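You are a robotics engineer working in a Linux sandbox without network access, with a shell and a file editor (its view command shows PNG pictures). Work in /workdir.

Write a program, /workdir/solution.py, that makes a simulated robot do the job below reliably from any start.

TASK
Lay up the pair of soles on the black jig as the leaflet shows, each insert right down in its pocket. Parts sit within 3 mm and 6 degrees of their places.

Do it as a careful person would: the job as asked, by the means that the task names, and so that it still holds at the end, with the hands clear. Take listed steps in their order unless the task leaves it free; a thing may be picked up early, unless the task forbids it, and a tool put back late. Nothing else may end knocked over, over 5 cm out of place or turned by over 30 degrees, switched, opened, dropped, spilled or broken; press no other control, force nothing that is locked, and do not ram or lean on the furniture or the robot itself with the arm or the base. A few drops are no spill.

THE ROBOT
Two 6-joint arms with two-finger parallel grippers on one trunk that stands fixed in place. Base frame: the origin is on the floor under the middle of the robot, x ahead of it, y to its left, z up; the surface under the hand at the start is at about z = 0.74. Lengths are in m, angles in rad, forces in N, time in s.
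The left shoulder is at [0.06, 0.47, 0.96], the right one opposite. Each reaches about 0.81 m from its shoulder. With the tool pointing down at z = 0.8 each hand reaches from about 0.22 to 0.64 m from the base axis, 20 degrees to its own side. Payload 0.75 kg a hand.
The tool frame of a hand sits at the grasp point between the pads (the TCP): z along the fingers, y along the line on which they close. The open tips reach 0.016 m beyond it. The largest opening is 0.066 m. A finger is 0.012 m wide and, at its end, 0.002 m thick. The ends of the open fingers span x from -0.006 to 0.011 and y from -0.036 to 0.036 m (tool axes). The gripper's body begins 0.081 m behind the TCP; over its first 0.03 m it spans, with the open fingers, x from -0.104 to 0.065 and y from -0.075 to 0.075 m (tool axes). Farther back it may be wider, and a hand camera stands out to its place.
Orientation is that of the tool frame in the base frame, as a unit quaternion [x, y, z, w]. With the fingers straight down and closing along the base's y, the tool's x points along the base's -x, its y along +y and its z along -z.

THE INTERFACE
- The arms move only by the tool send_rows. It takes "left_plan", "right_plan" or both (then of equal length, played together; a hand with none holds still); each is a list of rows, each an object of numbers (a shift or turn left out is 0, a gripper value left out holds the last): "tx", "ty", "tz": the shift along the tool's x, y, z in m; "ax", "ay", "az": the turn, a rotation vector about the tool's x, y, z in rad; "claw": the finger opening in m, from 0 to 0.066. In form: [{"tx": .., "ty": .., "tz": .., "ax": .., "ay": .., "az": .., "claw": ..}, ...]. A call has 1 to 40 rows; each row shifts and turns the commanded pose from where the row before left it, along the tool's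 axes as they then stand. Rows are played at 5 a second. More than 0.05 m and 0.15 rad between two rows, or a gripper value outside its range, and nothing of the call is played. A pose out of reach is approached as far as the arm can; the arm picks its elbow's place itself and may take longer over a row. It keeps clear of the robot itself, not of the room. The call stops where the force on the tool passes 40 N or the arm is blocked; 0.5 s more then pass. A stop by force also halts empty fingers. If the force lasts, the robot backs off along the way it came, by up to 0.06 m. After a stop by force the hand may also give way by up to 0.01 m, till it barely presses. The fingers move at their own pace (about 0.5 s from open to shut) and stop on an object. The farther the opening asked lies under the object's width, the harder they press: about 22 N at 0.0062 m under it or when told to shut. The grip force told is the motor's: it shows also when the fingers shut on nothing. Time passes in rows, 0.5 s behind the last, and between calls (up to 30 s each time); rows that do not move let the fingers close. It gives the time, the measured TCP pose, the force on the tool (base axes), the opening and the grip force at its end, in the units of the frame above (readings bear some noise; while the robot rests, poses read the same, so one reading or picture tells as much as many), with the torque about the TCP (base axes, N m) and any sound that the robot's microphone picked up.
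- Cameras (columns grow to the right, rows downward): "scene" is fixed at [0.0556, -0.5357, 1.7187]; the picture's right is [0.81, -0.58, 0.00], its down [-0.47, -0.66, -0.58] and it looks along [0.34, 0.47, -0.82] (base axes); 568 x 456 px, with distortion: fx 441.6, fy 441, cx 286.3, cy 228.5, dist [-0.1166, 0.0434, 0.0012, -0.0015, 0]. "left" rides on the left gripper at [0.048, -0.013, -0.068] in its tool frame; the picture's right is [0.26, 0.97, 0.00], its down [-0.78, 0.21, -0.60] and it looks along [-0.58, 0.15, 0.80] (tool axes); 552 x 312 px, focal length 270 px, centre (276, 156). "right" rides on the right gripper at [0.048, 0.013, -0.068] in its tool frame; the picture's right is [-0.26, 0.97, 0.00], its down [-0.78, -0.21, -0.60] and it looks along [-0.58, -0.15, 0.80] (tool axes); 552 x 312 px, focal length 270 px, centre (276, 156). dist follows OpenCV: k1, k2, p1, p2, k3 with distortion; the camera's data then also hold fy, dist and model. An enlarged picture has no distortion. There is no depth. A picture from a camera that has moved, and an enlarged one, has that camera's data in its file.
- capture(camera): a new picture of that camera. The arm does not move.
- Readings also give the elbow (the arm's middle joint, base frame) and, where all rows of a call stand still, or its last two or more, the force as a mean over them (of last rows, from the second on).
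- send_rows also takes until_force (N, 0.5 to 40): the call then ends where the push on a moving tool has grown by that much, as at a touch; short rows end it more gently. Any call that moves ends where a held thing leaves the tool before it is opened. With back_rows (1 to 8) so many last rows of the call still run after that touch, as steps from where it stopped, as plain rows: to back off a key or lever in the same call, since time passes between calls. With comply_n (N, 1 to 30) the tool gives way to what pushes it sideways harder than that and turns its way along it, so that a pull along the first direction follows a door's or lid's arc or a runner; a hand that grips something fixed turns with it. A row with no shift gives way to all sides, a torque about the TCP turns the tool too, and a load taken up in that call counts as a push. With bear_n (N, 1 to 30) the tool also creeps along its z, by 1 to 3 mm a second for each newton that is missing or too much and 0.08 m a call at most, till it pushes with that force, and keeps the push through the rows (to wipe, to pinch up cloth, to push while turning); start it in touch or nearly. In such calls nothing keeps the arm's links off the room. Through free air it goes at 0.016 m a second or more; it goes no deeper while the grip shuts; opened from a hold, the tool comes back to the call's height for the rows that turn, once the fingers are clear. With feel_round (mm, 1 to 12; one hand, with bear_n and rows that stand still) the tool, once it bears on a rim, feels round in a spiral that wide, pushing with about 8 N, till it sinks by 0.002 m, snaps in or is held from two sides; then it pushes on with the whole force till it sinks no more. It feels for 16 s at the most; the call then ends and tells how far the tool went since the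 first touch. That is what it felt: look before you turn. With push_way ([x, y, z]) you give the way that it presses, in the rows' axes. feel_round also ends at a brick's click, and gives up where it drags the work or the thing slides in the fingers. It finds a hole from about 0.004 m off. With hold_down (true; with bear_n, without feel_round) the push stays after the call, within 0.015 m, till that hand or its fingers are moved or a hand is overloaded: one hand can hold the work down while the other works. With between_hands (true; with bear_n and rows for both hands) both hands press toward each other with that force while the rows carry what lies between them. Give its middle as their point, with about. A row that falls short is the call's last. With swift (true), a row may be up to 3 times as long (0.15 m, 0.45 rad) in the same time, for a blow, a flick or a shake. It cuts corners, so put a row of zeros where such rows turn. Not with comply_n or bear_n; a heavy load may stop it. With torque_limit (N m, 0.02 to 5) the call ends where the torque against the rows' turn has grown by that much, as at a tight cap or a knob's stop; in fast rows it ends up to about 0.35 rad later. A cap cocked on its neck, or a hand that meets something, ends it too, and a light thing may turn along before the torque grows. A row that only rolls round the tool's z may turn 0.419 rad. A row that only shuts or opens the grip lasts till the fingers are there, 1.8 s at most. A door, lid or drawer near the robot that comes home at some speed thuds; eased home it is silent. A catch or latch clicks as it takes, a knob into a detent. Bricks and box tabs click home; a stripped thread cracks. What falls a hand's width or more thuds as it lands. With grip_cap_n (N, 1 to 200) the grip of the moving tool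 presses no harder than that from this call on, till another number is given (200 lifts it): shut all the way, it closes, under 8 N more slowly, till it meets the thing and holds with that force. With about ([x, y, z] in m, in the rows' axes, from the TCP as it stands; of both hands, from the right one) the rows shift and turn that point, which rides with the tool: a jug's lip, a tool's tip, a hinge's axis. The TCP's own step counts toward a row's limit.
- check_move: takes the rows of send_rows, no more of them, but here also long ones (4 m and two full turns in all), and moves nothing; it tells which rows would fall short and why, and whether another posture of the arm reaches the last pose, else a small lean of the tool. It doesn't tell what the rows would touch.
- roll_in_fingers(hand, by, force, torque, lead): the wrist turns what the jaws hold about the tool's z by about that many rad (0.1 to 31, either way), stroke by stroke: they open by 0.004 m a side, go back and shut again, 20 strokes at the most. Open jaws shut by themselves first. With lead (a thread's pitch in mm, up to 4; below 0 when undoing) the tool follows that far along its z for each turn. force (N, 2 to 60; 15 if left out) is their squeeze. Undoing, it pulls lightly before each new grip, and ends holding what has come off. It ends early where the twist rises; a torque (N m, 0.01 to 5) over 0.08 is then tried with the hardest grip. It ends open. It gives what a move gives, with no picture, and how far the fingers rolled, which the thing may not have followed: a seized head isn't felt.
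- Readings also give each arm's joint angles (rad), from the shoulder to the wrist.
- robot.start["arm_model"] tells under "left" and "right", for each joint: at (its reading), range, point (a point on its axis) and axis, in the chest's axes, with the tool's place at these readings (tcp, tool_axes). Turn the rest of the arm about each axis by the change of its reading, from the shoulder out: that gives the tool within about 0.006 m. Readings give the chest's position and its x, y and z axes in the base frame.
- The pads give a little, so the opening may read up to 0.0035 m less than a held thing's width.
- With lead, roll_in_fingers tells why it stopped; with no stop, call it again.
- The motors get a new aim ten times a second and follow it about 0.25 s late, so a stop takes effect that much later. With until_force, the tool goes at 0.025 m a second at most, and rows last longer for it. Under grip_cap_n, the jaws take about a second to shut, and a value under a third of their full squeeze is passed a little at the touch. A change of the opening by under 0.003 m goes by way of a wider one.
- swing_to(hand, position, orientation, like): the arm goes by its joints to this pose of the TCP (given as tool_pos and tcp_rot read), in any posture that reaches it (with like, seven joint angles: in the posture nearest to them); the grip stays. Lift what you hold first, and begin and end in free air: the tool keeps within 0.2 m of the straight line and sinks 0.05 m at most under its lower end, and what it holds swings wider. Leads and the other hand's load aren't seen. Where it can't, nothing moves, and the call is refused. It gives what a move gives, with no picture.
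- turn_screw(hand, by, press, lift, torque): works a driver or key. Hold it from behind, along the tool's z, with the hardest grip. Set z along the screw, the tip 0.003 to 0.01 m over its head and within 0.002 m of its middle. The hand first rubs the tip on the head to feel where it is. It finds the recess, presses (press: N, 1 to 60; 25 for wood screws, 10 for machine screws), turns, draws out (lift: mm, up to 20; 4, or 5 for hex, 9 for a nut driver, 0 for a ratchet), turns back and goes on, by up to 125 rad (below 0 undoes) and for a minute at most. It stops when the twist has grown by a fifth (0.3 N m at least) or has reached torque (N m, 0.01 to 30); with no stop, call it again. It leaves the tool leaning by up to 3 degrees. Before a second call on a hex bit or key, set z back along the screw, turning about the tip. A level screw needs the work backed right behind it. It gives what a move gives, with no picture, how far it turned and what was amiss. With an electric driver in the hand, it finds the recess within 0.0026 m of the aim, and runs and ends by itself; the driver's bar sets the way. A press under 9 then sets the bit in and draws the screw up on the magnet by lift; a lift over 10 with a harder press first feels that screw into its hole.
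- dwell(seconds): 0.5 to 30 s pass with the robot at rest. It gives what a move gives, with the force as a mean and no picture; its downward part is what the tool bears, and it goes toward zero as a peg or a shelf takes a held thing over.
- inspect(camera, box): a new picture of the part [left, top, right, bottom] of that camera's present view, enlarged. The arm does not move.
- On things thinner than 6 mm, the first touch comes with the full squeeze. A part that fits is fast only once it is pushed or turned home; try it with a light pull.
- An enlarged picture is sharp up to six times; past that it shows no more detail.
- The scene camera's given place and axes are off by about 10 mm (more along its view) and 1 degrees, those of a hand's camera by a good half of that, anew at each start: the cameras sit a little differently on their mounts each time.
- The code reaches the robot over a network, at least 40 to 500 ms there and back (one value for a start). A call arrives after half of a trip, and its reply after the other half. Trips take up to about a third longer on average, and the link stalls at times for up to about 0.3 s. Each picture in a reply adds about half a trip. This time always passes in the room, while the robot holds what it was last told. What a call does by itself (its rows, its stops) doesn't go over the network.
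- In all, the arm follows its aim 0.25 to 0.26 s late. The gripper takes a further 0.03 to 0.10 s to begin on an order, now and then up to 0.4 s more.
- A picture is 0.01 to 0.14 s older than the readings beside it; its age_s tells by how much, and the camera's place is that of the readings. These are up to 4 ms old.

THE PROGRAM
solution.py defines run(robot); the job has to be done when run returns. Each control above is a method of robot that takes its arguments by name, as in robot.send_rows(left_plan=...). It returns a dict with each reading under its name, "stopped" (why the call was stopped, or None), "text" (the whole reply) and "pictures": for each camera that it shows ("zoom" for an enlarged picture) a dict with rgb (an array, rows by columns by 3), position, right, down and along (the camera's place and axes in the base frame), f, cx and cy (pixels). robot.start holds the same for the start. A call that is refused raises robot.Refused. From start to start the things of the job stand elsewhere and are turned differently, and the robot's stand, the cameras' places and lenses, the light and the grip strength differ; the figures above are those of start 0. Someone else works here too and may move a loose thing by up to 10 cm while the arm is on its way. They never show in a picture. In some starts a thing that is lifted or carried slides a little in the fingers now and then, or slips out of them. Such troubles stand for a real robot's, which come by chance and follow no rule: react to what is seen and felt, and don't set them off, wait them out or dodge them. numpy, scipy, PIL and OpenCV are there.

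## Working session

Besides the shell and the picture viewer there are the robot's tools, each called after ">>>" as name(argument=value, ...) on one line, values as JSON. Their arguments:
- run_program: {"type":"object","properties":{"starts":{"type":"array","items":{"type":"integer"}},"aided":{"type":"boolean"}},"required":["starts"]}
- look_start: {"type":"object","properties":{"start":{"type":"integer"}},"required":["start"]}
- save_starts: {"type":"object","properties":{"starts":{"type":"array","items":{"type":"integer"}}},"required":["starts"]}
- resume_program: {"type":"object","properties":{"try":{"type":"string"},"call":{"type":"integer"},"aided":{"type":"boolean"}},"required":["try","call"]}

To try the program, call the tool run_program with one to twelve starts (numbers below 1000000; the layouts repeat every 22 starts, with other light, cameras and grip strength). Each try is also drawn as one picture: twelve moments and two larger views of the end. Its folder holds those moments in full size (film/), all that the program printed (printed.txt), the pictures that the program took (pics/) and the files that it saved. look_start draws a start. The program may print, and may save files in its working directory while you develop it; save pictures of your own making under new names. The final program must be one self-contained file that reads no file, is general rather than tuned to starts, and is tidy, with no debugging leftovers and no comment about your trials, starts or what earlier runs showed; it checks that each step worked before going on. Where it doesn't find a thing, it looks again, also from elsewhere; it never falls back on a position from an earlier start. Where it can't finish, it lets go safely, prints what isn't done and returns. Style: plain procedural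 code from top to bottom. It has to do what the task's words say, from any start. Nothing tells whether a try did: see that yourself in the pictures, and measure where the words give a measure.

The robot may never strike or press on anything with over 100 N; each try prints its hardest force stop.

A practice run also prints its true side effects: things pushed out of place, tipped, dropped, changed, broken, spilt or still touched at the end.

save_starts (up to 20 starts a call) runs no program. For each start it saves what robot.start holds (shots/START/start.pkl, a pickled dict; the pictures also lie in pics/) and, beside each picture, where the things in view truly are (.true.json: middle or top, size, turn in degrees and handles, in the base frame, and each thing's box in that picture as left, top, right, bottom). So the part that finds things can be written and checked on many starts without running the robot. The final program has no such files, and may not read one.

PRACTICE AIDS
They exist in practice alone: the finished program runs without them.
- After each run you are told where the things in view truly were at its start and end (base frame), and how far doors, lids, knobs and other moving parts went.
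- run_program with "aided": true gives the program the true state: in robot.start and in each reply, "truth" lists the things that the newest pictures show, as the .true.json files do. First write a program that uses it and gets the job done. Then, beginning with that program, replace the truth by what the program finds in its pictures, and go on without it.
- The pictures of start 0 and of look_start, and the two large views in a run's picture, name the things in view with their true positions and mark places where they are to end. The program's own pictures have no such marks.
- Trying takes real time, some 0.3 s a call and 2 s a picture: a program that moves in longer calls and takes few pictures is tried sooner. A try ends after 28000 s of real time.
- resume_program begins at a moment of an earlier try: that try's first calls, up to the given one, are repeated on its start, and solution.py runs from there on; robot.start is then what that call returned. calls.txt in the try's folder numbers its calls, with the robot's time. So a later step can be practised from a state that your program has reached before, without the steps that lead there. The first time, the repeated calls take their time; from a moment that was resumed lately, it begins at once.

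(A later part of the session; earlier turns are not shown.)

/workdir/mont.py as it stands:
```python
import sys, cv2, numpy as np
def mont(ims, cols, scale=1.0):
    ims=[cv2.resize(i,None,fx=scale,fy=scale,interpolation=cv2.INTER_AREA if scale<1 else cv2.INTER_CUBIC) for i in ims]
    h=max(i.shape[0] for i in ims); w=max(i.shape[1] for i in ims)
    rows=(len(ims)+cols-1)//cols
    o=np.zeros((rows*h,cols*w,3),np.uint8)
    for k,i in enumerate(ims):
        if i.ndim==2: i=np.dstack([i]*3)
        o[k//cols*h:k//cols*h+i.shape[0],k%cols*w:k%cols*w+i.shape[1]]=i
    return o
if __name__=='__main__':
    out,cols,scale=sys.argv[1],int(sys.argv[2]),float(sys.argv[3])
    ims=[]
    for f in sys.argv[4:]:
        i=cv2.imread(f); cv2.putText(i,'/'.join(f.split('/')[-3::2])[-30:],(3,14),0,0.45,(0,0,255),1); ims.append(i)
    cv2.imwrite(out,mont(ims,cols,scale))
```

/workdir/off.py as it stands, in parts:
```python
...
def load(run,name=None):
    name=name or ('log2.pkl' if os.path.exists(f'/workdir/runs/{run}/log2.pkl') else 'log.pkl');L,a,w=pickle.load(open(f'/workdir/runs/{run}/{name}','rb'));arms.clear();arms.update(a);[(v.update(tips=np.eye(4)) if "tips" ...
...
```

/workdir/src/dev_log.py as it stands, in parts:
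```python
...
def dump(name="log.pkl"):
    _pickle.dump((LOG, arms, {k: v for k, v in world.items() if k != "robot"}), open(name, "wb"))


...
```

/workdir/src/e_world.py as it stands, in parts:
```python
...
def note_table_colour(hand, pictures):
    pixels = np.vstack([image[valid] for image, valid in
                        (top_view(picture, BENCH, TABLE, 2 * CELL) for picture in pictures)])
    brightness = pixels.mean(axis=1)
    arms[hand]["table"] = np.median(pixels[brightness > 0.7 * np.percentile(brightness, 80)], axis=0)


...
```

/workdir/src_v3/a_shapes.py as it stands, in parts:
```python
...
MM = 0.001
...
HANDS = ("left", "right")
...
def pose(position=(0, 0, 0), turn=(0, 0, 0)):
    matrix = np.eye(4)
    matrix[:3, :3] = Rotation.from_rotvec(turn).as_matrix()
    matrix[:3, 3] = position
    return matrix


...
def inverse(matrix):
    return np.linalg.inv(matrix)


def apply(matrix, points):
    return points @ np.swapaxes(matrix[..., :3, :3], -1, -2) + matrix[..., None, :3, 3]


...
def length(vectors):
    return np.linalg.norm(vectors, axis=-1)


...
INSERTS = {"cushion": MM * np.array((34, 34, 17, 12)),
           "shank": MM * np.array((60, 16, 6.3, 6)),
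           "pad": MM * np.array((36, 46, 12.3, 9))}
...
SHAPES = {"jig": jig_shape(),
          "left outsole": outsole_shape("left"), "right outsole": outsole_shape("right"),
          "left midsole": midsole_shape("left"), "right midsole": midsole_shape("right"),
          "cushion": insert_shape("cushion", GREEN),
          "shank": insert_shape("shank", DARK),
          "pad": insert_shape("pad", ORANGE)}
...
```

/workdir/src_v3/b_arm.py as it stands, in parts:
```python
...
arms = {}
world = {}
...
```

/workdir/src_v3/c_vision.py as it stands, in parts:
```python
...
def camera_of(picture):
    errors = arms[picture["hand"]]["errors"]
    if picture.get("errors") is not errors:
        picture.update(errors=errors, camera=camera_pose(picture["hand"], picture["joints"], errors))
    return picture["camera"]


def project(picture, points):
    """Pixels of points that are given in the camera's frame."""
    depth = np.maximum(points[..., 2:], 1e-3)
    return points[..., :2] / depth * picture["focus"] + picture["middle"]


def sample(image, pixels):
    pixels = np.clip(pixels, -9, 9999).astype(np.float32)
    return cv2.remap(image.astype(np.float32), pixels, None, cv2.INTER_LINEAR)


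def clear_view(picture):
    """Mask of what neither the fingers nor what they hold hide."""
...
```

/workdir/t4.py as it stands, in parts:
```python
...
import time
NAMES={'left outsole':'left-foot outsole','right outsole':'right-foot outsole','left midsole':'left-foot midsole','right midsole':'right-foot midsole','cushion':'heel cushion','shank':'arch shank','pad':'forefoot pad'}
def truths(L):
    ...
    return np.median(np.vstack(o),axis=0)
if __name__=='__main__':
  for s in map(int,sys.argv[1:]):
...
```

View /workdir/tmp/a.png

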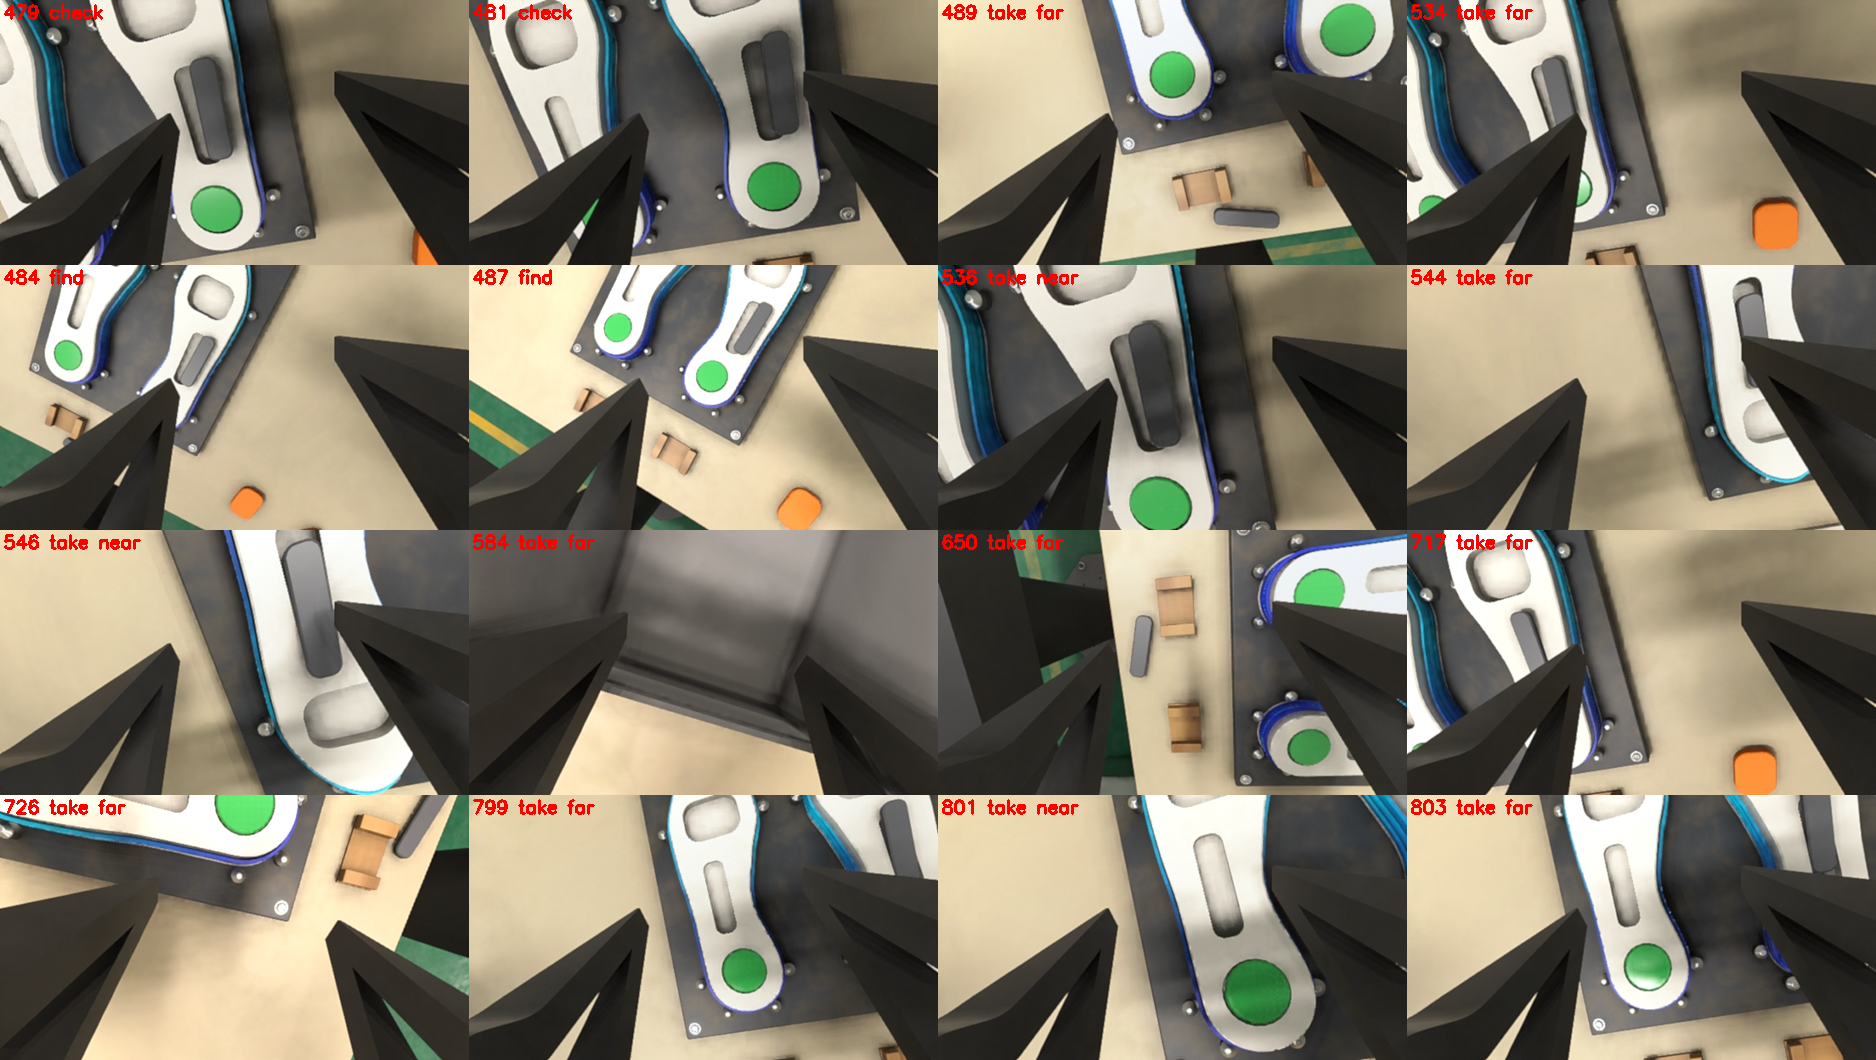

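```bash
cd /workdir && for s in 2 5 3; do echo == $s; sed -n '5,34p' runs/022_start$s/notes.txt | grep -v "midsole\|cushion\|pad"| sed 's/  */ /g' | cut -c1-150; done; echo; sed -n '/^925.4/,/^1221.3/p' runs/022_start2/notes.txt | sed 's/  */ /g' | cut -c1-150
```

```text
== 2
156.6 likeliest left outsole [0.69, 0.3, 0.28, 0.11] [0.5292 0.1485 0.7396]
156.6 likeliest right outsole [0.66, 0.3, 0.22, 0.16] [0.4942 0.3383 0.7395]
156.6 likeliest shank [0.86, 0.67, 0.52, 0.3] [ 0.35 -0.242 0.74 ]
156.6 likeliest shank [0.67, 0.52, 0.3, 0.15] [0.5719 0.0741 0.752 ]
156.6 CHECKPOINT 68 ready
156.6 plan shank left cost inf take inf lean 0.15 True [ 0.5339 -0.0479 0.77 ] 0.01
212.1 likeliest shank [0.39, 0.31, 0.3, 0.26] [0.5699 0.0741 0.752 ]
212.1 plan shank left cost inf take inf lean 0.15 True [ 0.5339 -0.0479 0.77 ] 0.01
237.7 likeliest shank [0.3, 0.28, 0.25, 0.2] False
290.8 likeliest shank [0.28, 0.26, 0.25, 0.24] [0.724 0.134 0.74 ]
290.8 CHECKPOINT 110 right outsole
290.8 plan right outsole left cost 8.0 take 0.3 lean 0.70 False [0.5039 0.0021 0.752 ] 1.57
306.0 look right outsole 1 fit 0.97 seen 0.59 wider -0.00 [-1.4893 0.5464 -2.4458 54.3915 43.3904 0.0689] z 0.7371
308.9 look right outsole 2 fit 0.99 seen 1.21 wider -0.00 [ -0.2487 -0.5484 1.981 -52.9006 -32.7731 -2.1741] z 0.7390
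316.1 blocked [ 3.7317 -1.3609 0.2856]
318.2 plan right outsole left cost 9.9 take 2.2 lean 0.70 False [0.5039 0.0021 0.752 ] 1.57
320.9 look right outsole 1 fit 0.99 seen 0.53 wider -0.00 [ 0.1237 0.4272 -1.6692 49.4105 44.0471 2.014 ] z 0.7374
323.8 look right outsole 2 fit 0.98 seen 1.17 wider -0.00 [ -0.1374 -0.46 2.0908 -58.9528 -32.7439 -1.1427] z 0.7394
330.7 blocked [ 3.4846 -0.7367 1.0905]
332.8 plan right outsole left cost 11.9 take 4.2 lean 0.70 False [0.5039 0.0021 0.752 ] 1.57
335.9 look right outsole 1 fit 0.99 seen 0.54 wider -0.00 [-0.1707 0.6109 -2.4599 46.5921 43.7631 0.7519] z 0.7370
338.8 look right outsole 2 fit 1.00 seen 1.16 wider -0.00 [ -0.2117 -0.4955 1.8836 -50.7185 -31.336 -1.7472] z 0.7388
346.1 blocked [ 3.7085 -1.0541 1.9964]
348.2 plan right outsole left cost 13.9 take 6.2 lean 0.70 False [0.5039 0.0021 0.752 ] 1.57
== 5
151.6 likeliest left outsole [0.71, 0.3, 0.22, 0.19] [0.4447 0.18 0.7394]
151.6 likeliest right outsole [0.74, 0.3, 0.15, 0.09] [0.4778 0.397 0.7401]
151.6 likeliest shank [0.73, 0.69, 0.3, 0.25] [ 0.266 -0.024 0.74 ]
151.6 likeliest shank [0.69, 0.3, 0.25, 0.2] [ 0.4719 -0.1232 0.752 ]
151.6 CHECKPOINT 68 ready
151.6 plan shank right cost 5.5 take 0.0 lean 0.42 False [ 0.41 -0.32 0.74] 2.62
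192.1 look shank 1 fit 1.00 seen 1.00 wider -0.04 [ -1.7402 -1.246 -1.2076 0. -10.8059 80.0335] z 0.7508
194.8 look shank 2 fit 0.50 seen 2.00 wider -0.04 [-0.0087 0.0338 -0.14 0. 0.4465 0.2256] z 0.7507
218.0 likeliest shank [0.3, 0.25, 0.22, 0.14] False
269.2 likeliest shank [0.48, 0.25, 0.21, 0.15] [ 0.4699 -0.0272 0.752 ]
269.2 plan shank right cost 5.7 take 0.0 lean 0.42 False [ 0.41 -0.32 0.74] 2.62
278.6 look shank 1 fit 1.00 seen 1.00 wider -0.00 [ 1.3055 -2.1336 -1.1078 0. -5.5402 7.7854] z 0.7509
281.2 look shank 2 fit 0.94 seen 2.00 wider -0.06 [-0.0919 -0.1526 0.583 0. 9.3657 2.4612] z 0.7515
289.7 gripped [-0.0228 -0.542 0.25 ] [-0.2146 -0.944 -0.8587] width 14.4 of 16.0
301.7 held fit 0.97 seen 0.60 wider 0.06 [ -1.6072 -0.6682 -0.1436 0. -12.2303 -0.6059]
309.6 laid [ 0.9271 -0.3202 -0.9279 -2.6571 1.7452 0.1771]
313.6 CHECKPOINT 130 right outsole
313.6 plan right outsole left cost 5.5 take 0.0 lean 0.42 False [0.4539 0.0208 0.752 ] 1.57
327.9 look right outsole 1 fit 0.96 seen 0.79 wider -0.00 [ 0.7129 -0.4551 -0.4517 -3.3723 7.9943 1.1492] z 0.7397
330.4 look right outsole 2 fit 0.95 seen 1.36 wider -0.00 [ 0.1743 0.1539 -0.1552 5.4503 1.5318 0.4603] z 0.7395
338.4 gripped [-1.8521 0.0858 -1.0983] [-1.7538 0.3872 -1.2001] width 56.9 of 56.4
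345.6 held fit 0.86 seen 0.30 wider -0.00 [ 0.3887 0.0426 0.0298 -2.0456 -3.8253 -8.2477]
353.3 laid [ 1.0642 -0.3368 -0.5815 -2.7831 2.281 -3.6922]
356.7 plan right outsole right cost 0.0 take 0.0 lean 0.42 True [ 0.4841 -0.1092 0.752 ] 0.0
== 3
149.4 likeliest left outsole [0.7, 0.3, 0.23, 0.12] [0.5623 0.1633 0.7397]
149.4 likeliest right outsole [0.72, 0.3, 0.21, 0.07] [0.4957 0.3834 0.7398]
149.4 likeliest shank [0.77, 0.3, 0.17, 0.16] [ 0.5516 -0.068 0.752 ]
149.4 likeliest shank [0.3, 0.17, 0.16, 0.15] False
235.2 likeliest shank [0.59, 0.25, 0.16, 0.14] [ 0.346 -0.26 0.74 ]
235.2 CHECKPOINT 100 ready
235.2 plan shank right cost 9.7 take 2.1 lean 0.70 False [ 0.47 -0.35 0.74] 2.88
250.5 look shank 1 fit 1.00 seen 0.56 wider 0.11 [ 1.625 -0.7904 1.0833 0. -1.3968 -3.7651] z 0.7531
253.3 look shank 2 fit 1.00 seen 1.56 wider 0.03 [-0.0363 0.4578 -2.23 -0. -5.5747 1.0529] z 0.7509
260.9 gripped [ 0.7719 -1.3487 0.3707] [ 0.764 -1.644 0.0742] width 59.0 of 60.0
270.9 held fit 1.00 seen 0.85 wider 0.11 [ 1.4873 -1.4425 0.089 -0. -5.4842 1.9289]
278.6 laid [ 0.1718 1.3374 -1.0646 2.3254 1.7157 0.2327]
281.7 CHECKPOINT 121 right outsole
281.7 plan right outsole left cost 13.3 take 0.0 lean 0.42 False [0.5 0.34 0.74] 1.57
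293.5 look right outsole 1 fit 0.99 seen 0.47 wider -0.00 [-2.1904 0.3311 -1.7859 -2.1528 12.068 -4.7189] z 0.7381
296.2 look right outsole 2 fit 0.97 seen 1.06 wider -0.00 [ 0.7033 -0.0585 0.7553 4.8799 -6.538 -0.9299] z 0.7388
304.6 gripped [-2.5245 -0.0736 -1.0532] [-1.7423 -0.0784 -1.2604] width 56.9 of 56.4
307.3 CALL 133 send_rows stopped in row 6 (left hand): the held thing left the tool; the commanded pose is now the measured one time_s: 307.3 left_too
307.3 NOT HELD 0.0002
310.4 plan right outsole left cost 14.3 take 1.0 lean 0.30 False [0.5 0.34 0.74] 1.57
313.5 look right outsole 1 fit 1.00 seen 0.42 wider -0.00 [-0.6323 2.3476 0.0685 -7.1775 11.0694 -0.7089] z 0.7389
316.2 look right outsole 2 fit 0.97 seen 0.97 wider -0.00 [ 0.2685 -0.0906 0.2541 4.5145 1.5219 -1.288 ] z 0.7391
324.4 gripped [-1.2443 0.1923 -1.1104] [-1.0577 -0.1142 -1.2092] width 57.1 of 56.4
331.0 held fit 0.95 seen 0.36 wider -0.00 [-0.0651 -0.507 -0.3873 2.9066 5.8791 -2.135 ]

925.4 seat fit 0.98 seen 0.46 [-0.1262 0.4409 -0.0005 -0. -0. 1.5719]
925.4 seat fit 1.00 seen 0.79 [ 0.1335 -0.2562 -0.0002 -0. -0. -2.0494]
925.4 CHECK shank right near True out 0.2 at [-25.2156 7.8149] mean 0.0 proud 0.6 {'centre': [0.514, -0.117, 0.773], 'yaw': 180.0, 'tilt': 0, 'foot_to
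925.4 CHECKPOINT 454 left shank
925.4 plan shank left cost inf take inf lean 0.15 True [0.5147 0.0196 0.7694] 0.01
952.7 likeliest shank [0.53, 0.38, 0.34, 0.3] [ 0.5099 -0.1319 0.752 ]
952.7 plan shank right cost 20.0 take 18.0 lean 0.70 True [0.5147 0.0196 0.7694] 0.01
975.2 look shank 1 fit 0.83 seen 1.00 wider -0.27 [ 0.5958 -7.2544 -6.9837 0.3368 57.1489 -57.1917] z 0.7450
978.2 look shank 2 fit 0.53 seen 2.00 wider -0.31 [ -0.4494 6.6882 -20.1279 -0.0022 -9.224 4.2576] z 0.7249
1002.2 likeliest shank [0.3, 0.25, 0.23, 0.2] False
1059.2 likeliest shank [0.25, 0.25, 0.25, 0.23] [0.738 0.072 0.74 ]
1059.2 plan shank left cost inf take inf lean 0.15 True [0.5147 0.0196 0.7694] 0.01
1091.6 likeliest shank [0.43, 0.3, 0.28, 0.22] [0.726 0.066 0.74 ]
1091.6 plan shank left cost inf take inf lean 0.15 True [0.5147 0.0196 0.7694] 0.01
1105.7 likeliest shank [0.3, 0.28, 0.25, 0.21] False
1161.0 likeliest shank [0.27, 0.25, 0.22, 0.21] [0.5719 0.0741 0.752 ]
1161.0 plan shank left cost 6.4 take 0.0 lean 0.61 False [0.56 0.13 0.74] 3.14
1192.4 look shank 1 fit 0.91 seen 0.48 wider 0.05 [ 1.3074 1.0199 0.5537 -0. -5.3085 1.7333] z 0.7526
1195.6 look shank 2 fit 0.93 seen 1.48 wider 0.02 [ 0.1843 -0.2242 -2.3493 -0.002 -22.6694 22. ] z 0.7502
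1204.4 gripped [-2.1165 0.4896 -1.0376] [ 0.1151 -0.2385 -0.9597] width 58.7 of 60.0
1208.8 held fit 1.00 seen 0.81 wider 0.24 [-0.089 0.0406 0.1188 -0. 2.1485 8.7956]
1217.2 laid [ 2.6202 -0.343 -2.144 -0.7615 -7.7693 -5.4949]
1221.3 plan shank left cost 0.2 take 0.0 lean 0.52 True [0.5147 0.0196 0.7694] 0.01
```

```bash
cd /workdir && cat > t23.py <<'EOF'
from off import *
from t4 import NAMES
import time
def patches(name, picture, height):
    long, wide, radius, _ = INSERTS[name]
    log = cv2.GaussianBlur(np.log(np.float32(picture["rgb"]) + 20), (0, 0), SIG)
    slope = np.sqrt(np.mean(np.square(np.gradient(log, axis=(0, 1))), axis=3).sum(axis=0))
    camera, mask = camera_of(picture), clear_view(picture)
    rays = np.dstack([(np.moveaxis(np.indices(mask.shape)[::-1], 0, -1) - picture["middle"]) / picture["focus"], np.ones(mask.shape)]) @ camera[:3, :3].T
    ground = camera[:2, 3] + rays[..., :2] * ((height - camera[2, 3]) / np.minimum(rays[..., 2:], -0.3))
    out = []
    for level in LEVELS:
        count, labels, stats, _ = cv2.connectedComponentsWithStats(np.uint8(slope < level) & mask, connectivity=4)
        for i in np.flatnonzero((stats[:, 4] > 100) & (stats[:, 4] < 20000)):
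            x, y, w, h, area = stats[i]
            part = np.uint8(labels[y:y + h, x:x + w] == i)
            shade = np.log((np.median(picture["rgb"][y:y + h, x:x + w][part > 0], axis=0) + 1) / arms[picture["hand"]]["table"])
            contour = max(cv2.findContours(part, cv2.RETR_EXTERNAL, cv2.CHAIN_APPROX_NONE)[0], key=len)[:, 0]
            pts = np.float32(ground[contour[:, 1] + y, contour[:, 0] + x] / MM)
            (cx, cy), (a, b), ang = cv2.minAreaRect(pts)
            if a < b: a, b, ang = b, a, ang + 90
            out.append((cx * MM, cy * MM, a, b, ang, cv2.contourArea(pts) / max(a * b, 1), level, shade, camera[2,3]-height))
    return out
SIG=0.8;LEVELS=(0.008,0.012,0.018,0.027,0.04,0.06)
if __name__=='__main__':
  rows=[];t0=time.time();N=0
  for run in sys.argv[1:]:
    L=load(run)
    if 'table' not in arms['left']:
        for h in HANDS: note_table_colour(h,[p for p in L if p['hand']==h and p['tag']=='survey'])
    for p in L:
        if p['tag'] in('insert','lay') or not p['truth']: continue
        for t in p['truth']:
            if t['name']!='arch shank': continue
            T=pose(t['centre'],(0,0,np.radians(t['yaw'])))
            T[:3,3]+= world['jig'][:3,3]*(1,1,0)-((.482 if world['jig'][0,3]<.5 else .532),-.05,0)
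            px=project(p,apply(inverse(camera_of(p))@T,np.c_[SHAPES['shank']['outline']*1.1,np.zeros(48)]))
            if sample(clear_view(p),px[None]).min()<.5: continue
            N+=1
            C=[c for c in patches('shank',p,t['centre'][2]+.003) if np.hypot(c[0]-T[0,3],c[1]-T[1,3])<.012]
            C.sort(key=lambda c:((c[2]-56)/5)**2+((c[3]-12)/3)**2+((c[5]-.92)/.08)**2)
            rows.append((run,p['n'],p['tag'],t['centre'][2],t['tilt'],C[0] if C else None))
  print(N,time.time()-t0)
  pickle.dump(rows,open('tmp/rows.pkl','wb'))
  for z0,z1 in ((.74,.745),(.745,.752),(.752,.76),(.76,.775),(.775,.8)):
    R=[r for r in rows if z0<=r[3]<z1];G=[r[5] for r in R if r[5] and 46<r[5][2]<66 and 7<r[5][3]<19 and r[5][5]>.72]
    print(z0,len(R),len(G))
    if G:
      A=np.array([(g[2],g[3],g[5],g[6],g[7].mean(),g[7][2]-g[7][0],g[7][1]-g[7].mean()) for g in G]);print(np.percentile(A,(1,10,50,90,99),axis=0))
EOF
python t23.py 009_start{0,1,2,3,5,8,9,10} 022_start{1,2,3,5}
```

```text
389 54.78693985939026
0.74 87 86
[[51.7366  8.3087  0.7596  0.018  -0.9117  0.2226 -0.0445]
 [53.7407  9.182   0.7891  0.027  -0.6452  0.2328 -0.0422]
 [55.2951 11.1287  0.8533  0.04   -0.4897  0.2528 -0.0385]
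 [56.7327 12.7758  0.9035  0.06   -0.2054  0.2822 -0.0351]
 [57.7399 14.4289  0.9277  0.06   -0.1342  0.2951 -0.023 ]]
0.745 16 16
[[46.4661  8.3457  0.7719  0.0086 -0.4456  0.2453 -0.0432]
 [46.9751  9.2517  0.7921  0.012  -0.4307  0.2515 -0.0423]
 [53.1378 12.0976  0.8581  0.018  -0.3354  0.2606 -0.0382]
 [56.1333 13.0223  0.8687  0.06   -0.2627  0.2684 -0.0356]
 [57.7224 13.4302  0.9025  0.06   -0.1262  0.2741 -0.0343]]
0.752 203 199
[[50.8362  9.0663  0.7607  0.012  -0.9101  0.2385 -0.0424]
 [53.6239 10.4353  0.8177  0.027  -0.7499  0.2501 -0.0406]
 [54.997  11.6098  0.8711  0.04   -0.5022  0.2653 -0.0358]
 [56.0118 12.6019  0.9008  0.06   -0.2274  0.2838 -0.0306]
 [56.7467 13.4065  0.9267  0.06   -0.1099  0.2886 -0.0275]]
0.76 37 37
[[49.4369  9.1757  0.7764  0.008  -1.0207  0.2317 -0.0432]
 [51.7763 10.1563  0.818   0.012  -0.9974  0.2456 -0.0396]
 [55.152  12.2342  0.8808  0.027  -0.5841  0.2569 -0.0351]
 [55.995  13.3336  0.9176  0.06   -0.3163  0.2772 -0.0323]
 [56.3772 14.8099  0.9306  0.06   -0.1226  0.2835 -0.0264]]
0.775 46 46
[[51.1557  7.7298  0.7584  0.008  -1.2605  0.2272 -0.0425]
 [52.9447  8.9438  0.7894  0.015  -0.9623  0.2307 -0.04  ]
 [55.4444 11.1959  0.8524  0.0335 -0.4588  0.2419 -0.0371]
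 [56.8727 13.1721  0.9017  0.05   -0.2331  0.2584 -0.0304]
 [58.2066 15.4419  0.9189  0.06   -0.1662  0.262  -0.0242]]
```

```bash
cd /workdir && cat > t24.py <<'EOF'
from t23 import *
rows=[];N={k:0 for k in INSERTS};hit={k:0 for k in INSERTS}
for run in sys.argv[1:]:
    L=load(run)
    if 'table' not in arms['left']:
        for h in HANDS: note_table_colour(h,[p for p in L if p['hand']==h and p['tag']=='survey'])
    for p in L:
        if p['tag'] in('insert','lay') or not p['truth']: continue
        if p['tag']=='find' and p['n']%3: continue
        off=world['jig'][:3,3]*(1,1,0)-((.482 if world['jig'][0,3]<.5 else .532),-.05,0)
        cam=camera_of(p)
        C=patches('shank',p,.76)
        C=[c for c in C if 24<c[2]<75 and 6<c[3]<50 and c[5]>.65]
        for c in C:
            lab=None;k=1
            for t in p['truth']:
                name={v:k for k,v in NAMES.items()}.get(t['name'])
                if name in INSERTS:
                    top=t['centre'][2]+INSERTS[name][3]/2;s=(cam[2,3]-top)/(cam[2,3]-.76)
                    xy=cam[:2,3]+s*(np.array(c[:2])-cam[:2,3])
                    if length(xy-np.add(t['centre'],off)[:2])<.006: lab=name;k=s
            rows.append((run,p['n'],lab,c[0],c[1],c[2]*k,c[3]*k,c[5],c[6],c[7].mean(),c[7][2]-c[7][0],c[7][1]-c[7].mean()))
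pickle.dump(rows,open('tmp/rows.pkl','wb'))
EOF
python t24.py 009_start{0,2,3,8,9,10} 022_start{1,2,3,5}; cat > t25.py <<'EOF'
import pickle,numpy as np,collections
np.set_printoptions(precision=3,suppress=True,linewidth=200)
R=pickle.load(open('tmp/rows.pkl','rb'))
for name in ('cushion','shank','pad'):
    A=np.array([r[5:] for r in R if r[2]==name]);print(name,len(A));print(np.percentile(A,(1,10,50,90,99),axis=0))
F=[r for r in R if r[2] is None and 44<r[5]<68 and 7<r[6]<19 and r[7]>.72 and .2<r[3]<.74]
print(len(F))
seen=set()
for r in F:
    if abs(r[10]-.26)<.1 and (r[0],r[1],round(r[3],2)) not in seen: seen.add((r[0],r[1],round(r[3],2)));print(r[0],r[1],np.array(r[3:]))
print(np.histogram([r[10] for r in F],np.arange(-.3,.6,.05)))
EOF
python t25.py
```

```text
cushion 952
[[23.372 13.707  0.658  0.008 -1.142  0.257 -0.032]
 [25.305 20.956  0.73   0.012 -0.76   0.382  0.378]
 [27.972 26.084  0.776  0.027 -0.461  0.479  0.494]
 [30.051 29.142  0.802  0.06  -0.283  0.548  0.554]
 [31.19  30.527  0.833  0.06   0.309  0.584  0.597]]
shank 2204
[[38.814  6.829  0.676  0.008 -1.014  0.229 -0.044]
 [47.97   8.84   0.761  0.008 -0.779  0.245 -0.041]
 [54.039 11.247  0.848  0.027 -0.515  0.263 -0.036]
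 [56.093 13.402  0.898  0.06  -0.23   0.283 -0.032]
 [57.822 15.51   0.93   0.06  -0.097  0.293 -0.027]]
pad 1002
[[27.116 18.687  0.67   0.008 -0.92  -1.685  0.032]
 [31.406 25.058  0.735  0.008 -0.645 -1.521  0.041]
 [38.47  29.11   0.865  0.027 -0.364 -1.225  0.086]
 [42.    32.293  0.893  0.06  -0.296 -0.879  0.117]
 [43.711 33.491  0.923  0.06  -0.231 -0.758  0.134]]
489
009_start0 10 [ 0.507 -0.157 48.516 16.348  0.796  0.027 -0.944  0.257 -0.023]
009_start0 36 [ 0.549 -0.284 51.946  9.088  0.744  0.027  0.133  0.174 -0.02 ]
009_start0 38 [ 0.552 -0.284 46.264  8.457  0.798  0.027  0.172  0.178 -0.02 ]
009_start0 46 [ 0.525 -0.108 67.397 17.345  0.767  0.018 -1.134  0.203 -0.019]
009_start2 38 [ 0.502 -0.227 47.129  8.626  0.755  0.027  0.196  0.169 -0.023]
009_start2 46 [ 0.574  0.071 44.481 11.777  0.876  0.027 -0.309  0.265 -0.035]
009_start2 56 [ 0.499 -0.22  54.162 12.46   0.776  0.04   0.143  0.163 -0.023]
009_start3 20 [ 0.526 -0.285 48.839  8.511  0.724  0.027  0.221  0.169 -0.022]
009_start3 25 [ 0.354 -0.249 52.261 12.01   0.865  0.008 -0.338  0.267 -0.036]
009_start3 27 [ 0.352 -0.252 55.005 15.705  0.799  0.06  -0.291  0.252 -0.036]
009_start3 39 [ 0.532 -0.295 50.895  9.416  0.729  0.027  0.186  0.165 -0.016]
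009_start3 39 [ 0.655 -0.407 57.377 12.01   0.723  0.04   0.096  0.161 -0.02 ]
009_start3 41 [ 0.567  0.042 44.001 16.349  0.774  0.027 -0.754  0.254 -0.031]
009_start8 24 [ 0.583  0.164 63.555 13.536  0.736  0.012 -0.463  0.161 -0.018]
009_start8 34 [ 0.41  -0.422 52.494 15.295  0.745  0.04   0.07   0.163 -0.023]
009_start8 36 [ 0.524 -0.245 44.935  7.214  0.731  0.018  0.157  0.194 -0.022]
009_start8 36 [ 0.413 -0.42  45.973  9.163  0.73   0.027  0.118  0.172 -0.023]
009_start8 38 [ 0.529 -0.245 49.266  9.15   0.729  0.027  0.209  0.188 -0.021]
009_start9 30 [ 0.277 -0.241 58.46  14.176  0.728  0.012 -0.34   0.169  0.005]
009_start9 38 [ 0.618 -0.406 45.809 11.626  0.769  0.06   0.034  0.16  -0.019]
009_start10 22 [ 0.352  0.015 46.747 18.588  0.725  0.06  -0.754  0.232 -0.023]
009_start10 36 [ 0.441 -0.413 51.871  9.516  0.749  0.027  0.138  0.166 -0.018]
009_start10 36 [ 0.494 -0.234 50.554  7.662  0.725  0.027  0.167  0.168 -0.017]
009_start10 40 [ 0.491  0.052 61.989 17.624  0.775  0.027 -0.663  0.222 -0.031]
022_start1 10 [ 0.604 -0.032 48.432 14.737  0.735  0.018 -0.917  0.266 -0.024]
022_start1 38 [ 0.553 -0.283 52.349  9.099  0.74   0.04   0.149  0.169 -0.021]
022_start1 42 [ 0.553 -0.284 45.178  8.756  0.728  0.027  0.211  0.162 -0.024]
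022_start1 44 [ 0.559 -0.283 51.781  9.314  0.724  0.04   0.174  0.167 -0.023]
022_start1 44 [ 0.546 -0.457 55.57  13.489  0.729  0.06   0.033  0.164 -0.023]
022_start1 54 [ 0.502 -0.142 44.946 12.181  0.747  0.012 -1.022  0.244 -0.017]
022_start1 60 [ 0.416 -0.085 50.488  8.461  0.755  0.018 -0.513  0.218 -0.03 ]
022_start1 72 [ 0.5    0.057 50.852 17.517  0.725  0.06  -0.875  0.254 -0.031]
022_start1 188 [ 0.457 -0.255 64.689  7.605  0.729  0.008  0.352  0.18  -0.022]
022_start1 188 [ 0.476  0.069 55.251 18.645  0.753  0.012 -0.606  0.175 -0.028]
022_start1 191 [ 0.543 -0.454 54.858 13.364  0.771  0.04   0.059  0.167 -0.023]
022_start1 193 [ 0.542 -0.456 51.878 12.102  0.782  0.027  0.04   0.165 -0.023]
022_start1 219 [ 0.465 -0.111 59.092 14.705  0.808  0.04   0.136  0.179 -0.025]
022_start1 221 [ 0.464 -0.111 60.162 14.764  0.831  0.04   0.181  0.174 -0.025]
022_start1 223 [ 0.557 -0.283 47.208  9.881  0.792  0.018  0.168  0.166 -0.023]
022_start1 243 [ 0.512 -0.303 54.219 12.368  0.799  0.027  0.272  0.166 -0.023]
022_start1 245 [ 0.516 -0.299 47.563 12.583  0.787  0.027  0.197  0.17  -0.02 ]
022_start1 245 [ 0.514 -0.302 57.574 13.191  0.836  0.06   0.166  0.171 -0.021]
022_start1 278 [ 0.459  0.066 55.658 17.403  0.734  0.008 -0.566  0.201 -0.033]
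022_start1 278 [ 0.5   -0.153 56.333 12.255  0.839  0.027 -1.233  0.181 -0.025]
022_start1 312 [ 0.453  0.033 45.165 10.978  0.722  0.04  -0.116  0.164 -0.021]
022_start1 343 [ 0.468 -0.117 50.318 10.74   0.797  0.018  0.127  0.163 -0.022]
022_start1 374 [ 0.47  -0.106 45.241 12.531  0.741  0.008 -0.604  0.257 -0.029]
022_start1 374 [ 0.464  0.037 48.621  8.094  0.724  0.018  0.241  0.172 -0.023]
022_start1 395 [ 0.449 -0.153 62.983 16.664  0.834  0.018 -0.845  0.164 -0.029]
022_start1 515 [ 0.454 -0.153 55.989 15.778  0.733  0.012 -0.861  0.161 -0.029]
022_start1 546 [ 0.447  0.026 44.853 13.302  0.808  0.027 -0.255  0.258 -0.038]
022_start2 44 [ 0.658 -0.063 56.968  9.956  0.76   0.018 -0.788  0.252 -0.028]
022_start2 44 [ 0.64  -0.422 58.79  12.329  0.806  0.06   0.125  0.167 -0.022]
022_start2 46 [ 0.502 -0.224 51.625  9.565  0.785  0.027  0.187  0.173 -0.024]
022_start2 48 [ 0.498 -0.221 57.627 15.126  0.82   0.06   0.034  0.161 -0.018]
022_start2 58 [ 0.5   -0.203 62.192 18.46   0.732  0.018  0.26   0.176 -0.02 ]
022_start2 64 [ 0.499 -0.219 48.545 11.724  0.774  0.027  0.19   0.169 -0.023]
022_start2 66 [ 0.499 -0.22  54.982 15.046  0.812  0.06  -0.069  0.161 -0.017]
022_start2 102 [ 0.501 -0.226 45.033  7.623  0.735  0.018  0.187  0.173 -0.024]
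022_start2 201 [ 0.494 -0.219 44.909 12.807  0.819  0.06  -0.047  0.164 -0.021]
022_start2 206 [ 0.565  0.076 48.027 13.688  0.909  0.04  -0.593  0.263 -0.033]
022_start2 236 [ 0.646 -0.419 45.167 15.336  0.728  0.04  -0.036  0.165 -0.021]
022_start2 238 [ 0.647 -0.42  44.537 15.673  0.769  0.04   0.06   0.164 -0.022]
022_start2 256 [ 0.568 -0.35  50.262  9.812  0.841  0.027  0.023  0.16  -0.018]
022_start2 283 [ 0.516 -0.116 54.526 11.8    0.802  0.027 -0.008  0.162 -0.02 ]
022_start2 287 [ 0.499 -0.225 45.819  9.648  0.766  0.018  0.02   0.165 -0.02 ]
022_start2 287 [ 0.528 -0.103 46.142  8.997  0.753  0.027  0.04   0.168 -0.024]
022_start2 289 [ 0.527 -0.103 48.2    9.801  0.773  0.018  0.081  0.167 -0.022]
022_start2 289 [ 0.502 -0.223 46.505 13.629  0.804  0.027  0.054  0.164 -0.022]
022_start2 320 [ 0.567 -0.159 47.281 12.423  0.779  0.027 -1.2    0.202 -0.028]
022_start2 320 [ 0.519  0.02  56.178 10.77   0.846  0.027  0.076  0.166 -0.022]
022_start2 322 [ 0.517  0.019 62.771 16.753  0.775  0.06  -0.167  0.163 -0.02 ]
022_start2 367 [ 0.52   0.027 52.     9.937  0.781  0.018  0.15   0.169 -0.021]
022_start2 452 [ 0.51  -0.158 55.782 16.854  0.721  0.012 -1.214  0.162 -0.014]
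022_start2 454 [ 0.495 -0.133 54.029 16.123  0.745  0.008  0.155  0.17  -0.021]
022_start2 454 [ 0.495 -0.133 55.91  16.454  0.753  0.012  0.155  0.17  -0.021]
022_start2 466 [ 0.527 -0.161 62.46  16.343  0.798  0.018 -0.89   0.166 -0.018]
022_start2 596 [ 0.553  0.063 49.724 17.068  0.823  0.012 -0.805  0.226 -0.027]
022_start2 615 [ 0.554  0.063 50.635 17.318  0.816  0.012 -0.852  0.219 -0.024]
022_start2 704 [ 0.519  0.019 44.048 14.164  0.863  0.018 -0.784  0.265 -0.032]
022_start3 16 [ 0.347 -0.25  54.678  9.211  0.769  0.012 -0.438  0.275 -0.04 ]
022_start3 24 [ 0.526 -0.285 48.673  8.202  0.745  0.027  0.133  0.169 -0.019]
022_start3 33 [ 0.281 -0.249 58.368 14.765  0.758  0.012 -0.484  0.173  0.006]
022_start3 35 [ 0.281 -0.249 58.247 14.792  0.745  0.012 -0.455  0.181  0.003]
022_start3 45 [ 0.531 -0.295 49.517  9.042  0.741  0.027  0.215  0.163 -0.019]
022_start3 45 [ 0.655 -0.407 57.517 11.001  0.747  0.04   0.128  0.161 -0.021]
022_start3 291 [ 0.552  0.049 62.301 16.688  0.739  0.012 -0.832  0.221 -0.043]
022_start3 347 [ 0.556  0.049 56.163 14.707  0.755  0.012 -0.935  0.26  -0.039]
022_start3 372 [ 0.528 -0.295 45.483  9.629  0.806  0.027  0.212  0.161 -0.019]
022_start3 406 [ 0.52  -0.129 60.056 11.346  0.774  0.027 -0.008  0.163 -0.021]
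022_start3 410 [ 0.53  -0.294 48.466  9.466  0.757  0.018  0.256  0.165 -0.017]
022_start3 412 [ 0.528 -0.293 45.86  13.195  0.87   0.04   0.128  0.161 -0.021]
022_start3 433 [ 0.483 -0.179 53.562 16.62   0.73   0.008 -0.808  0.165 -0.027]
022_start3 482 [ 0.522  0.007 51.584 11.28   0.786  0.018  0.13   0.161 -0.018]
022_start3 482 [ 0.581 -0.125 44.126 16.803  0.881  0.06   0.044  0.163 -0.02 ]
022_start3 517 [ 0.533  0.013 44.031 10.632  0.843  0.027  0.196  0.173 -0.021]
022_start3 548 [ 0.531  0.008 44.717  7.983  0.722  0.012 -0.195  0.16  -0.014]
022_start3 617 [ 0.54   0.048 61.324 13.146  0.747  0.012 -0.61   0.162 -0.029]
022_start3 619 [ 0.53   0.007 49.063 11.423  0.734  0.008 -0.702  0.273 -0.036]
022_start3 639 [ 0.585 -0.002 44.534 18.871  0.763  0.027  0.153  0.174 -0.023]
022_start3 673 [ 0.294 -0.232 47.054 12.25   0.816  0.012 -2.099  0.171  0.023]
022_start3 673 [ 0.295 -0.235 52.481 13.26   0.821  0.06  -2.099  0.171  0.023]
022_start3 701 [ 0.516  0.012 52.507  7.592  0.734  0.012 -0.179  0.249 -0.032]
022_start3 703 [ 0.524  0.008 45.064 13.374  0.874  0.018 -0.901  0.262 -0.036]
022_start5 38 [ 0.55  -0.448 55.413 12.082  0.784  0.04   0.062  0.16  -0.022]
022_start5 44 [ 0.516 -0.26  47.472  8.321  0.739  0.018  0.178  0.191 -0.022]
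022_start5 105 [ 0.514 -0.254 45.71  12.577  0.785  0.027  0.126  0.188 -0.025]
022_start5 113 [ 0.535 -0.094 44.249 18.626  0.726  0.008 -1.104  0.268 -0.03 ]
022_start5 234 [ 0.554 -0.445 51.4   12.937  0.781  0.027  0.05   0.164 -0.024]
022_start5 300 [ 0.471  0.061 49.355 12.279  0.771  0.012 -0.646  0.178 -0.035]
022_start5 345 [ 0.514 -0.259 54.886 11.762  0.772  0.018  0.146  0.168 -0.023]
022_start5 347 [ 0.516 -0.258 49.467 12.827  0.818  0.018  0.159  0.16  -0.023]
022_start5 381 [ 0.466  0.061 57.563 15.144  0.758  0.008 -0.668  0.186 -0.032]
022_start5 381 [ 0.506 -0.16  50.635 12.276  0.818  0.04  -1.349  0.177 -0.035]
022_start5 416 [ 0.47   0.026 53.049  9.711  0.733  0.012  0.143  0.172 -0.025]
022_start5 534 [ 0.479 -0.118 44.328 14.847  0.828  0.06  -0.63   0.253 -0.041]
022_start5 536 [ 0.475 -0.124 49.622 18.906  0.738  0.018 -1.27   0.235 -0.041]
022_start5 546 [ 0.455 -0.161 65.602 15.76   0.748  0.008 -0.728  0.161 -0.031]
022_start5 603 [ 0.474 -0.126 50.44  15.141  0.742  0.06  -0.536  0.236 -0.035]
022_start5 732 [ 0.466  0.014 50.264  9.832  0.739  0.018  0.137  0.176 -0.021]
022_start5 768 [ 0.469  0.075 50.443 17.175  0.732  0.018 -0.798  0.161 -0.024]
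022_start5 799 [ 0.48  -0.145 59.019 14.561  0.739  0.018  0.119  0.187 -0.022]
022_start5 801 [ 0.474  0.016 44.516 13.356  0.723  0.018  0.089  0.163 -0.022]
022_start5 803 [ 0.467 -0.145 51.456 14.286  0.737  0.008  0.091  0.163 -0.02 ]
022_start5 816 [ 0.475 -0.145 52.697 14.69   0.797  0.012  0.028  0.162 -0.02 ]
022_start5 866 [ 0.467 -0.144 55.729 14.493  0.739  0.008  0.074  0.166 -0.021]
022_start5 879 [ 0.47  -0.145 51.815 14.421  0.732  0.008  0.013  0.16  -0.02 ]
022_start5 966 [ 0.504 -0.114 45.834 14.582  0.799  0.008 -0.703  0.253 -0.035]
022_start5 988 [ 0.472 -0.115 48.18  13.21   0.793  0.018  0.164  0.165 -0.025]
(array([  0,   0,   1,   1,  17,  19,   4,  10,  99, 239,  37,  30,   0,   0,   1,  16,  10]), array([-0.3 , -0.25, -0.2 , -0.15, -0.1 , -0.05, -0.  ,  0.05,  0.1 ,  0.15,  0.2 ,  0.25,  0.3 ,  0.35,  0.4 ,  0.45,  0.5 ,  0.55]))
```

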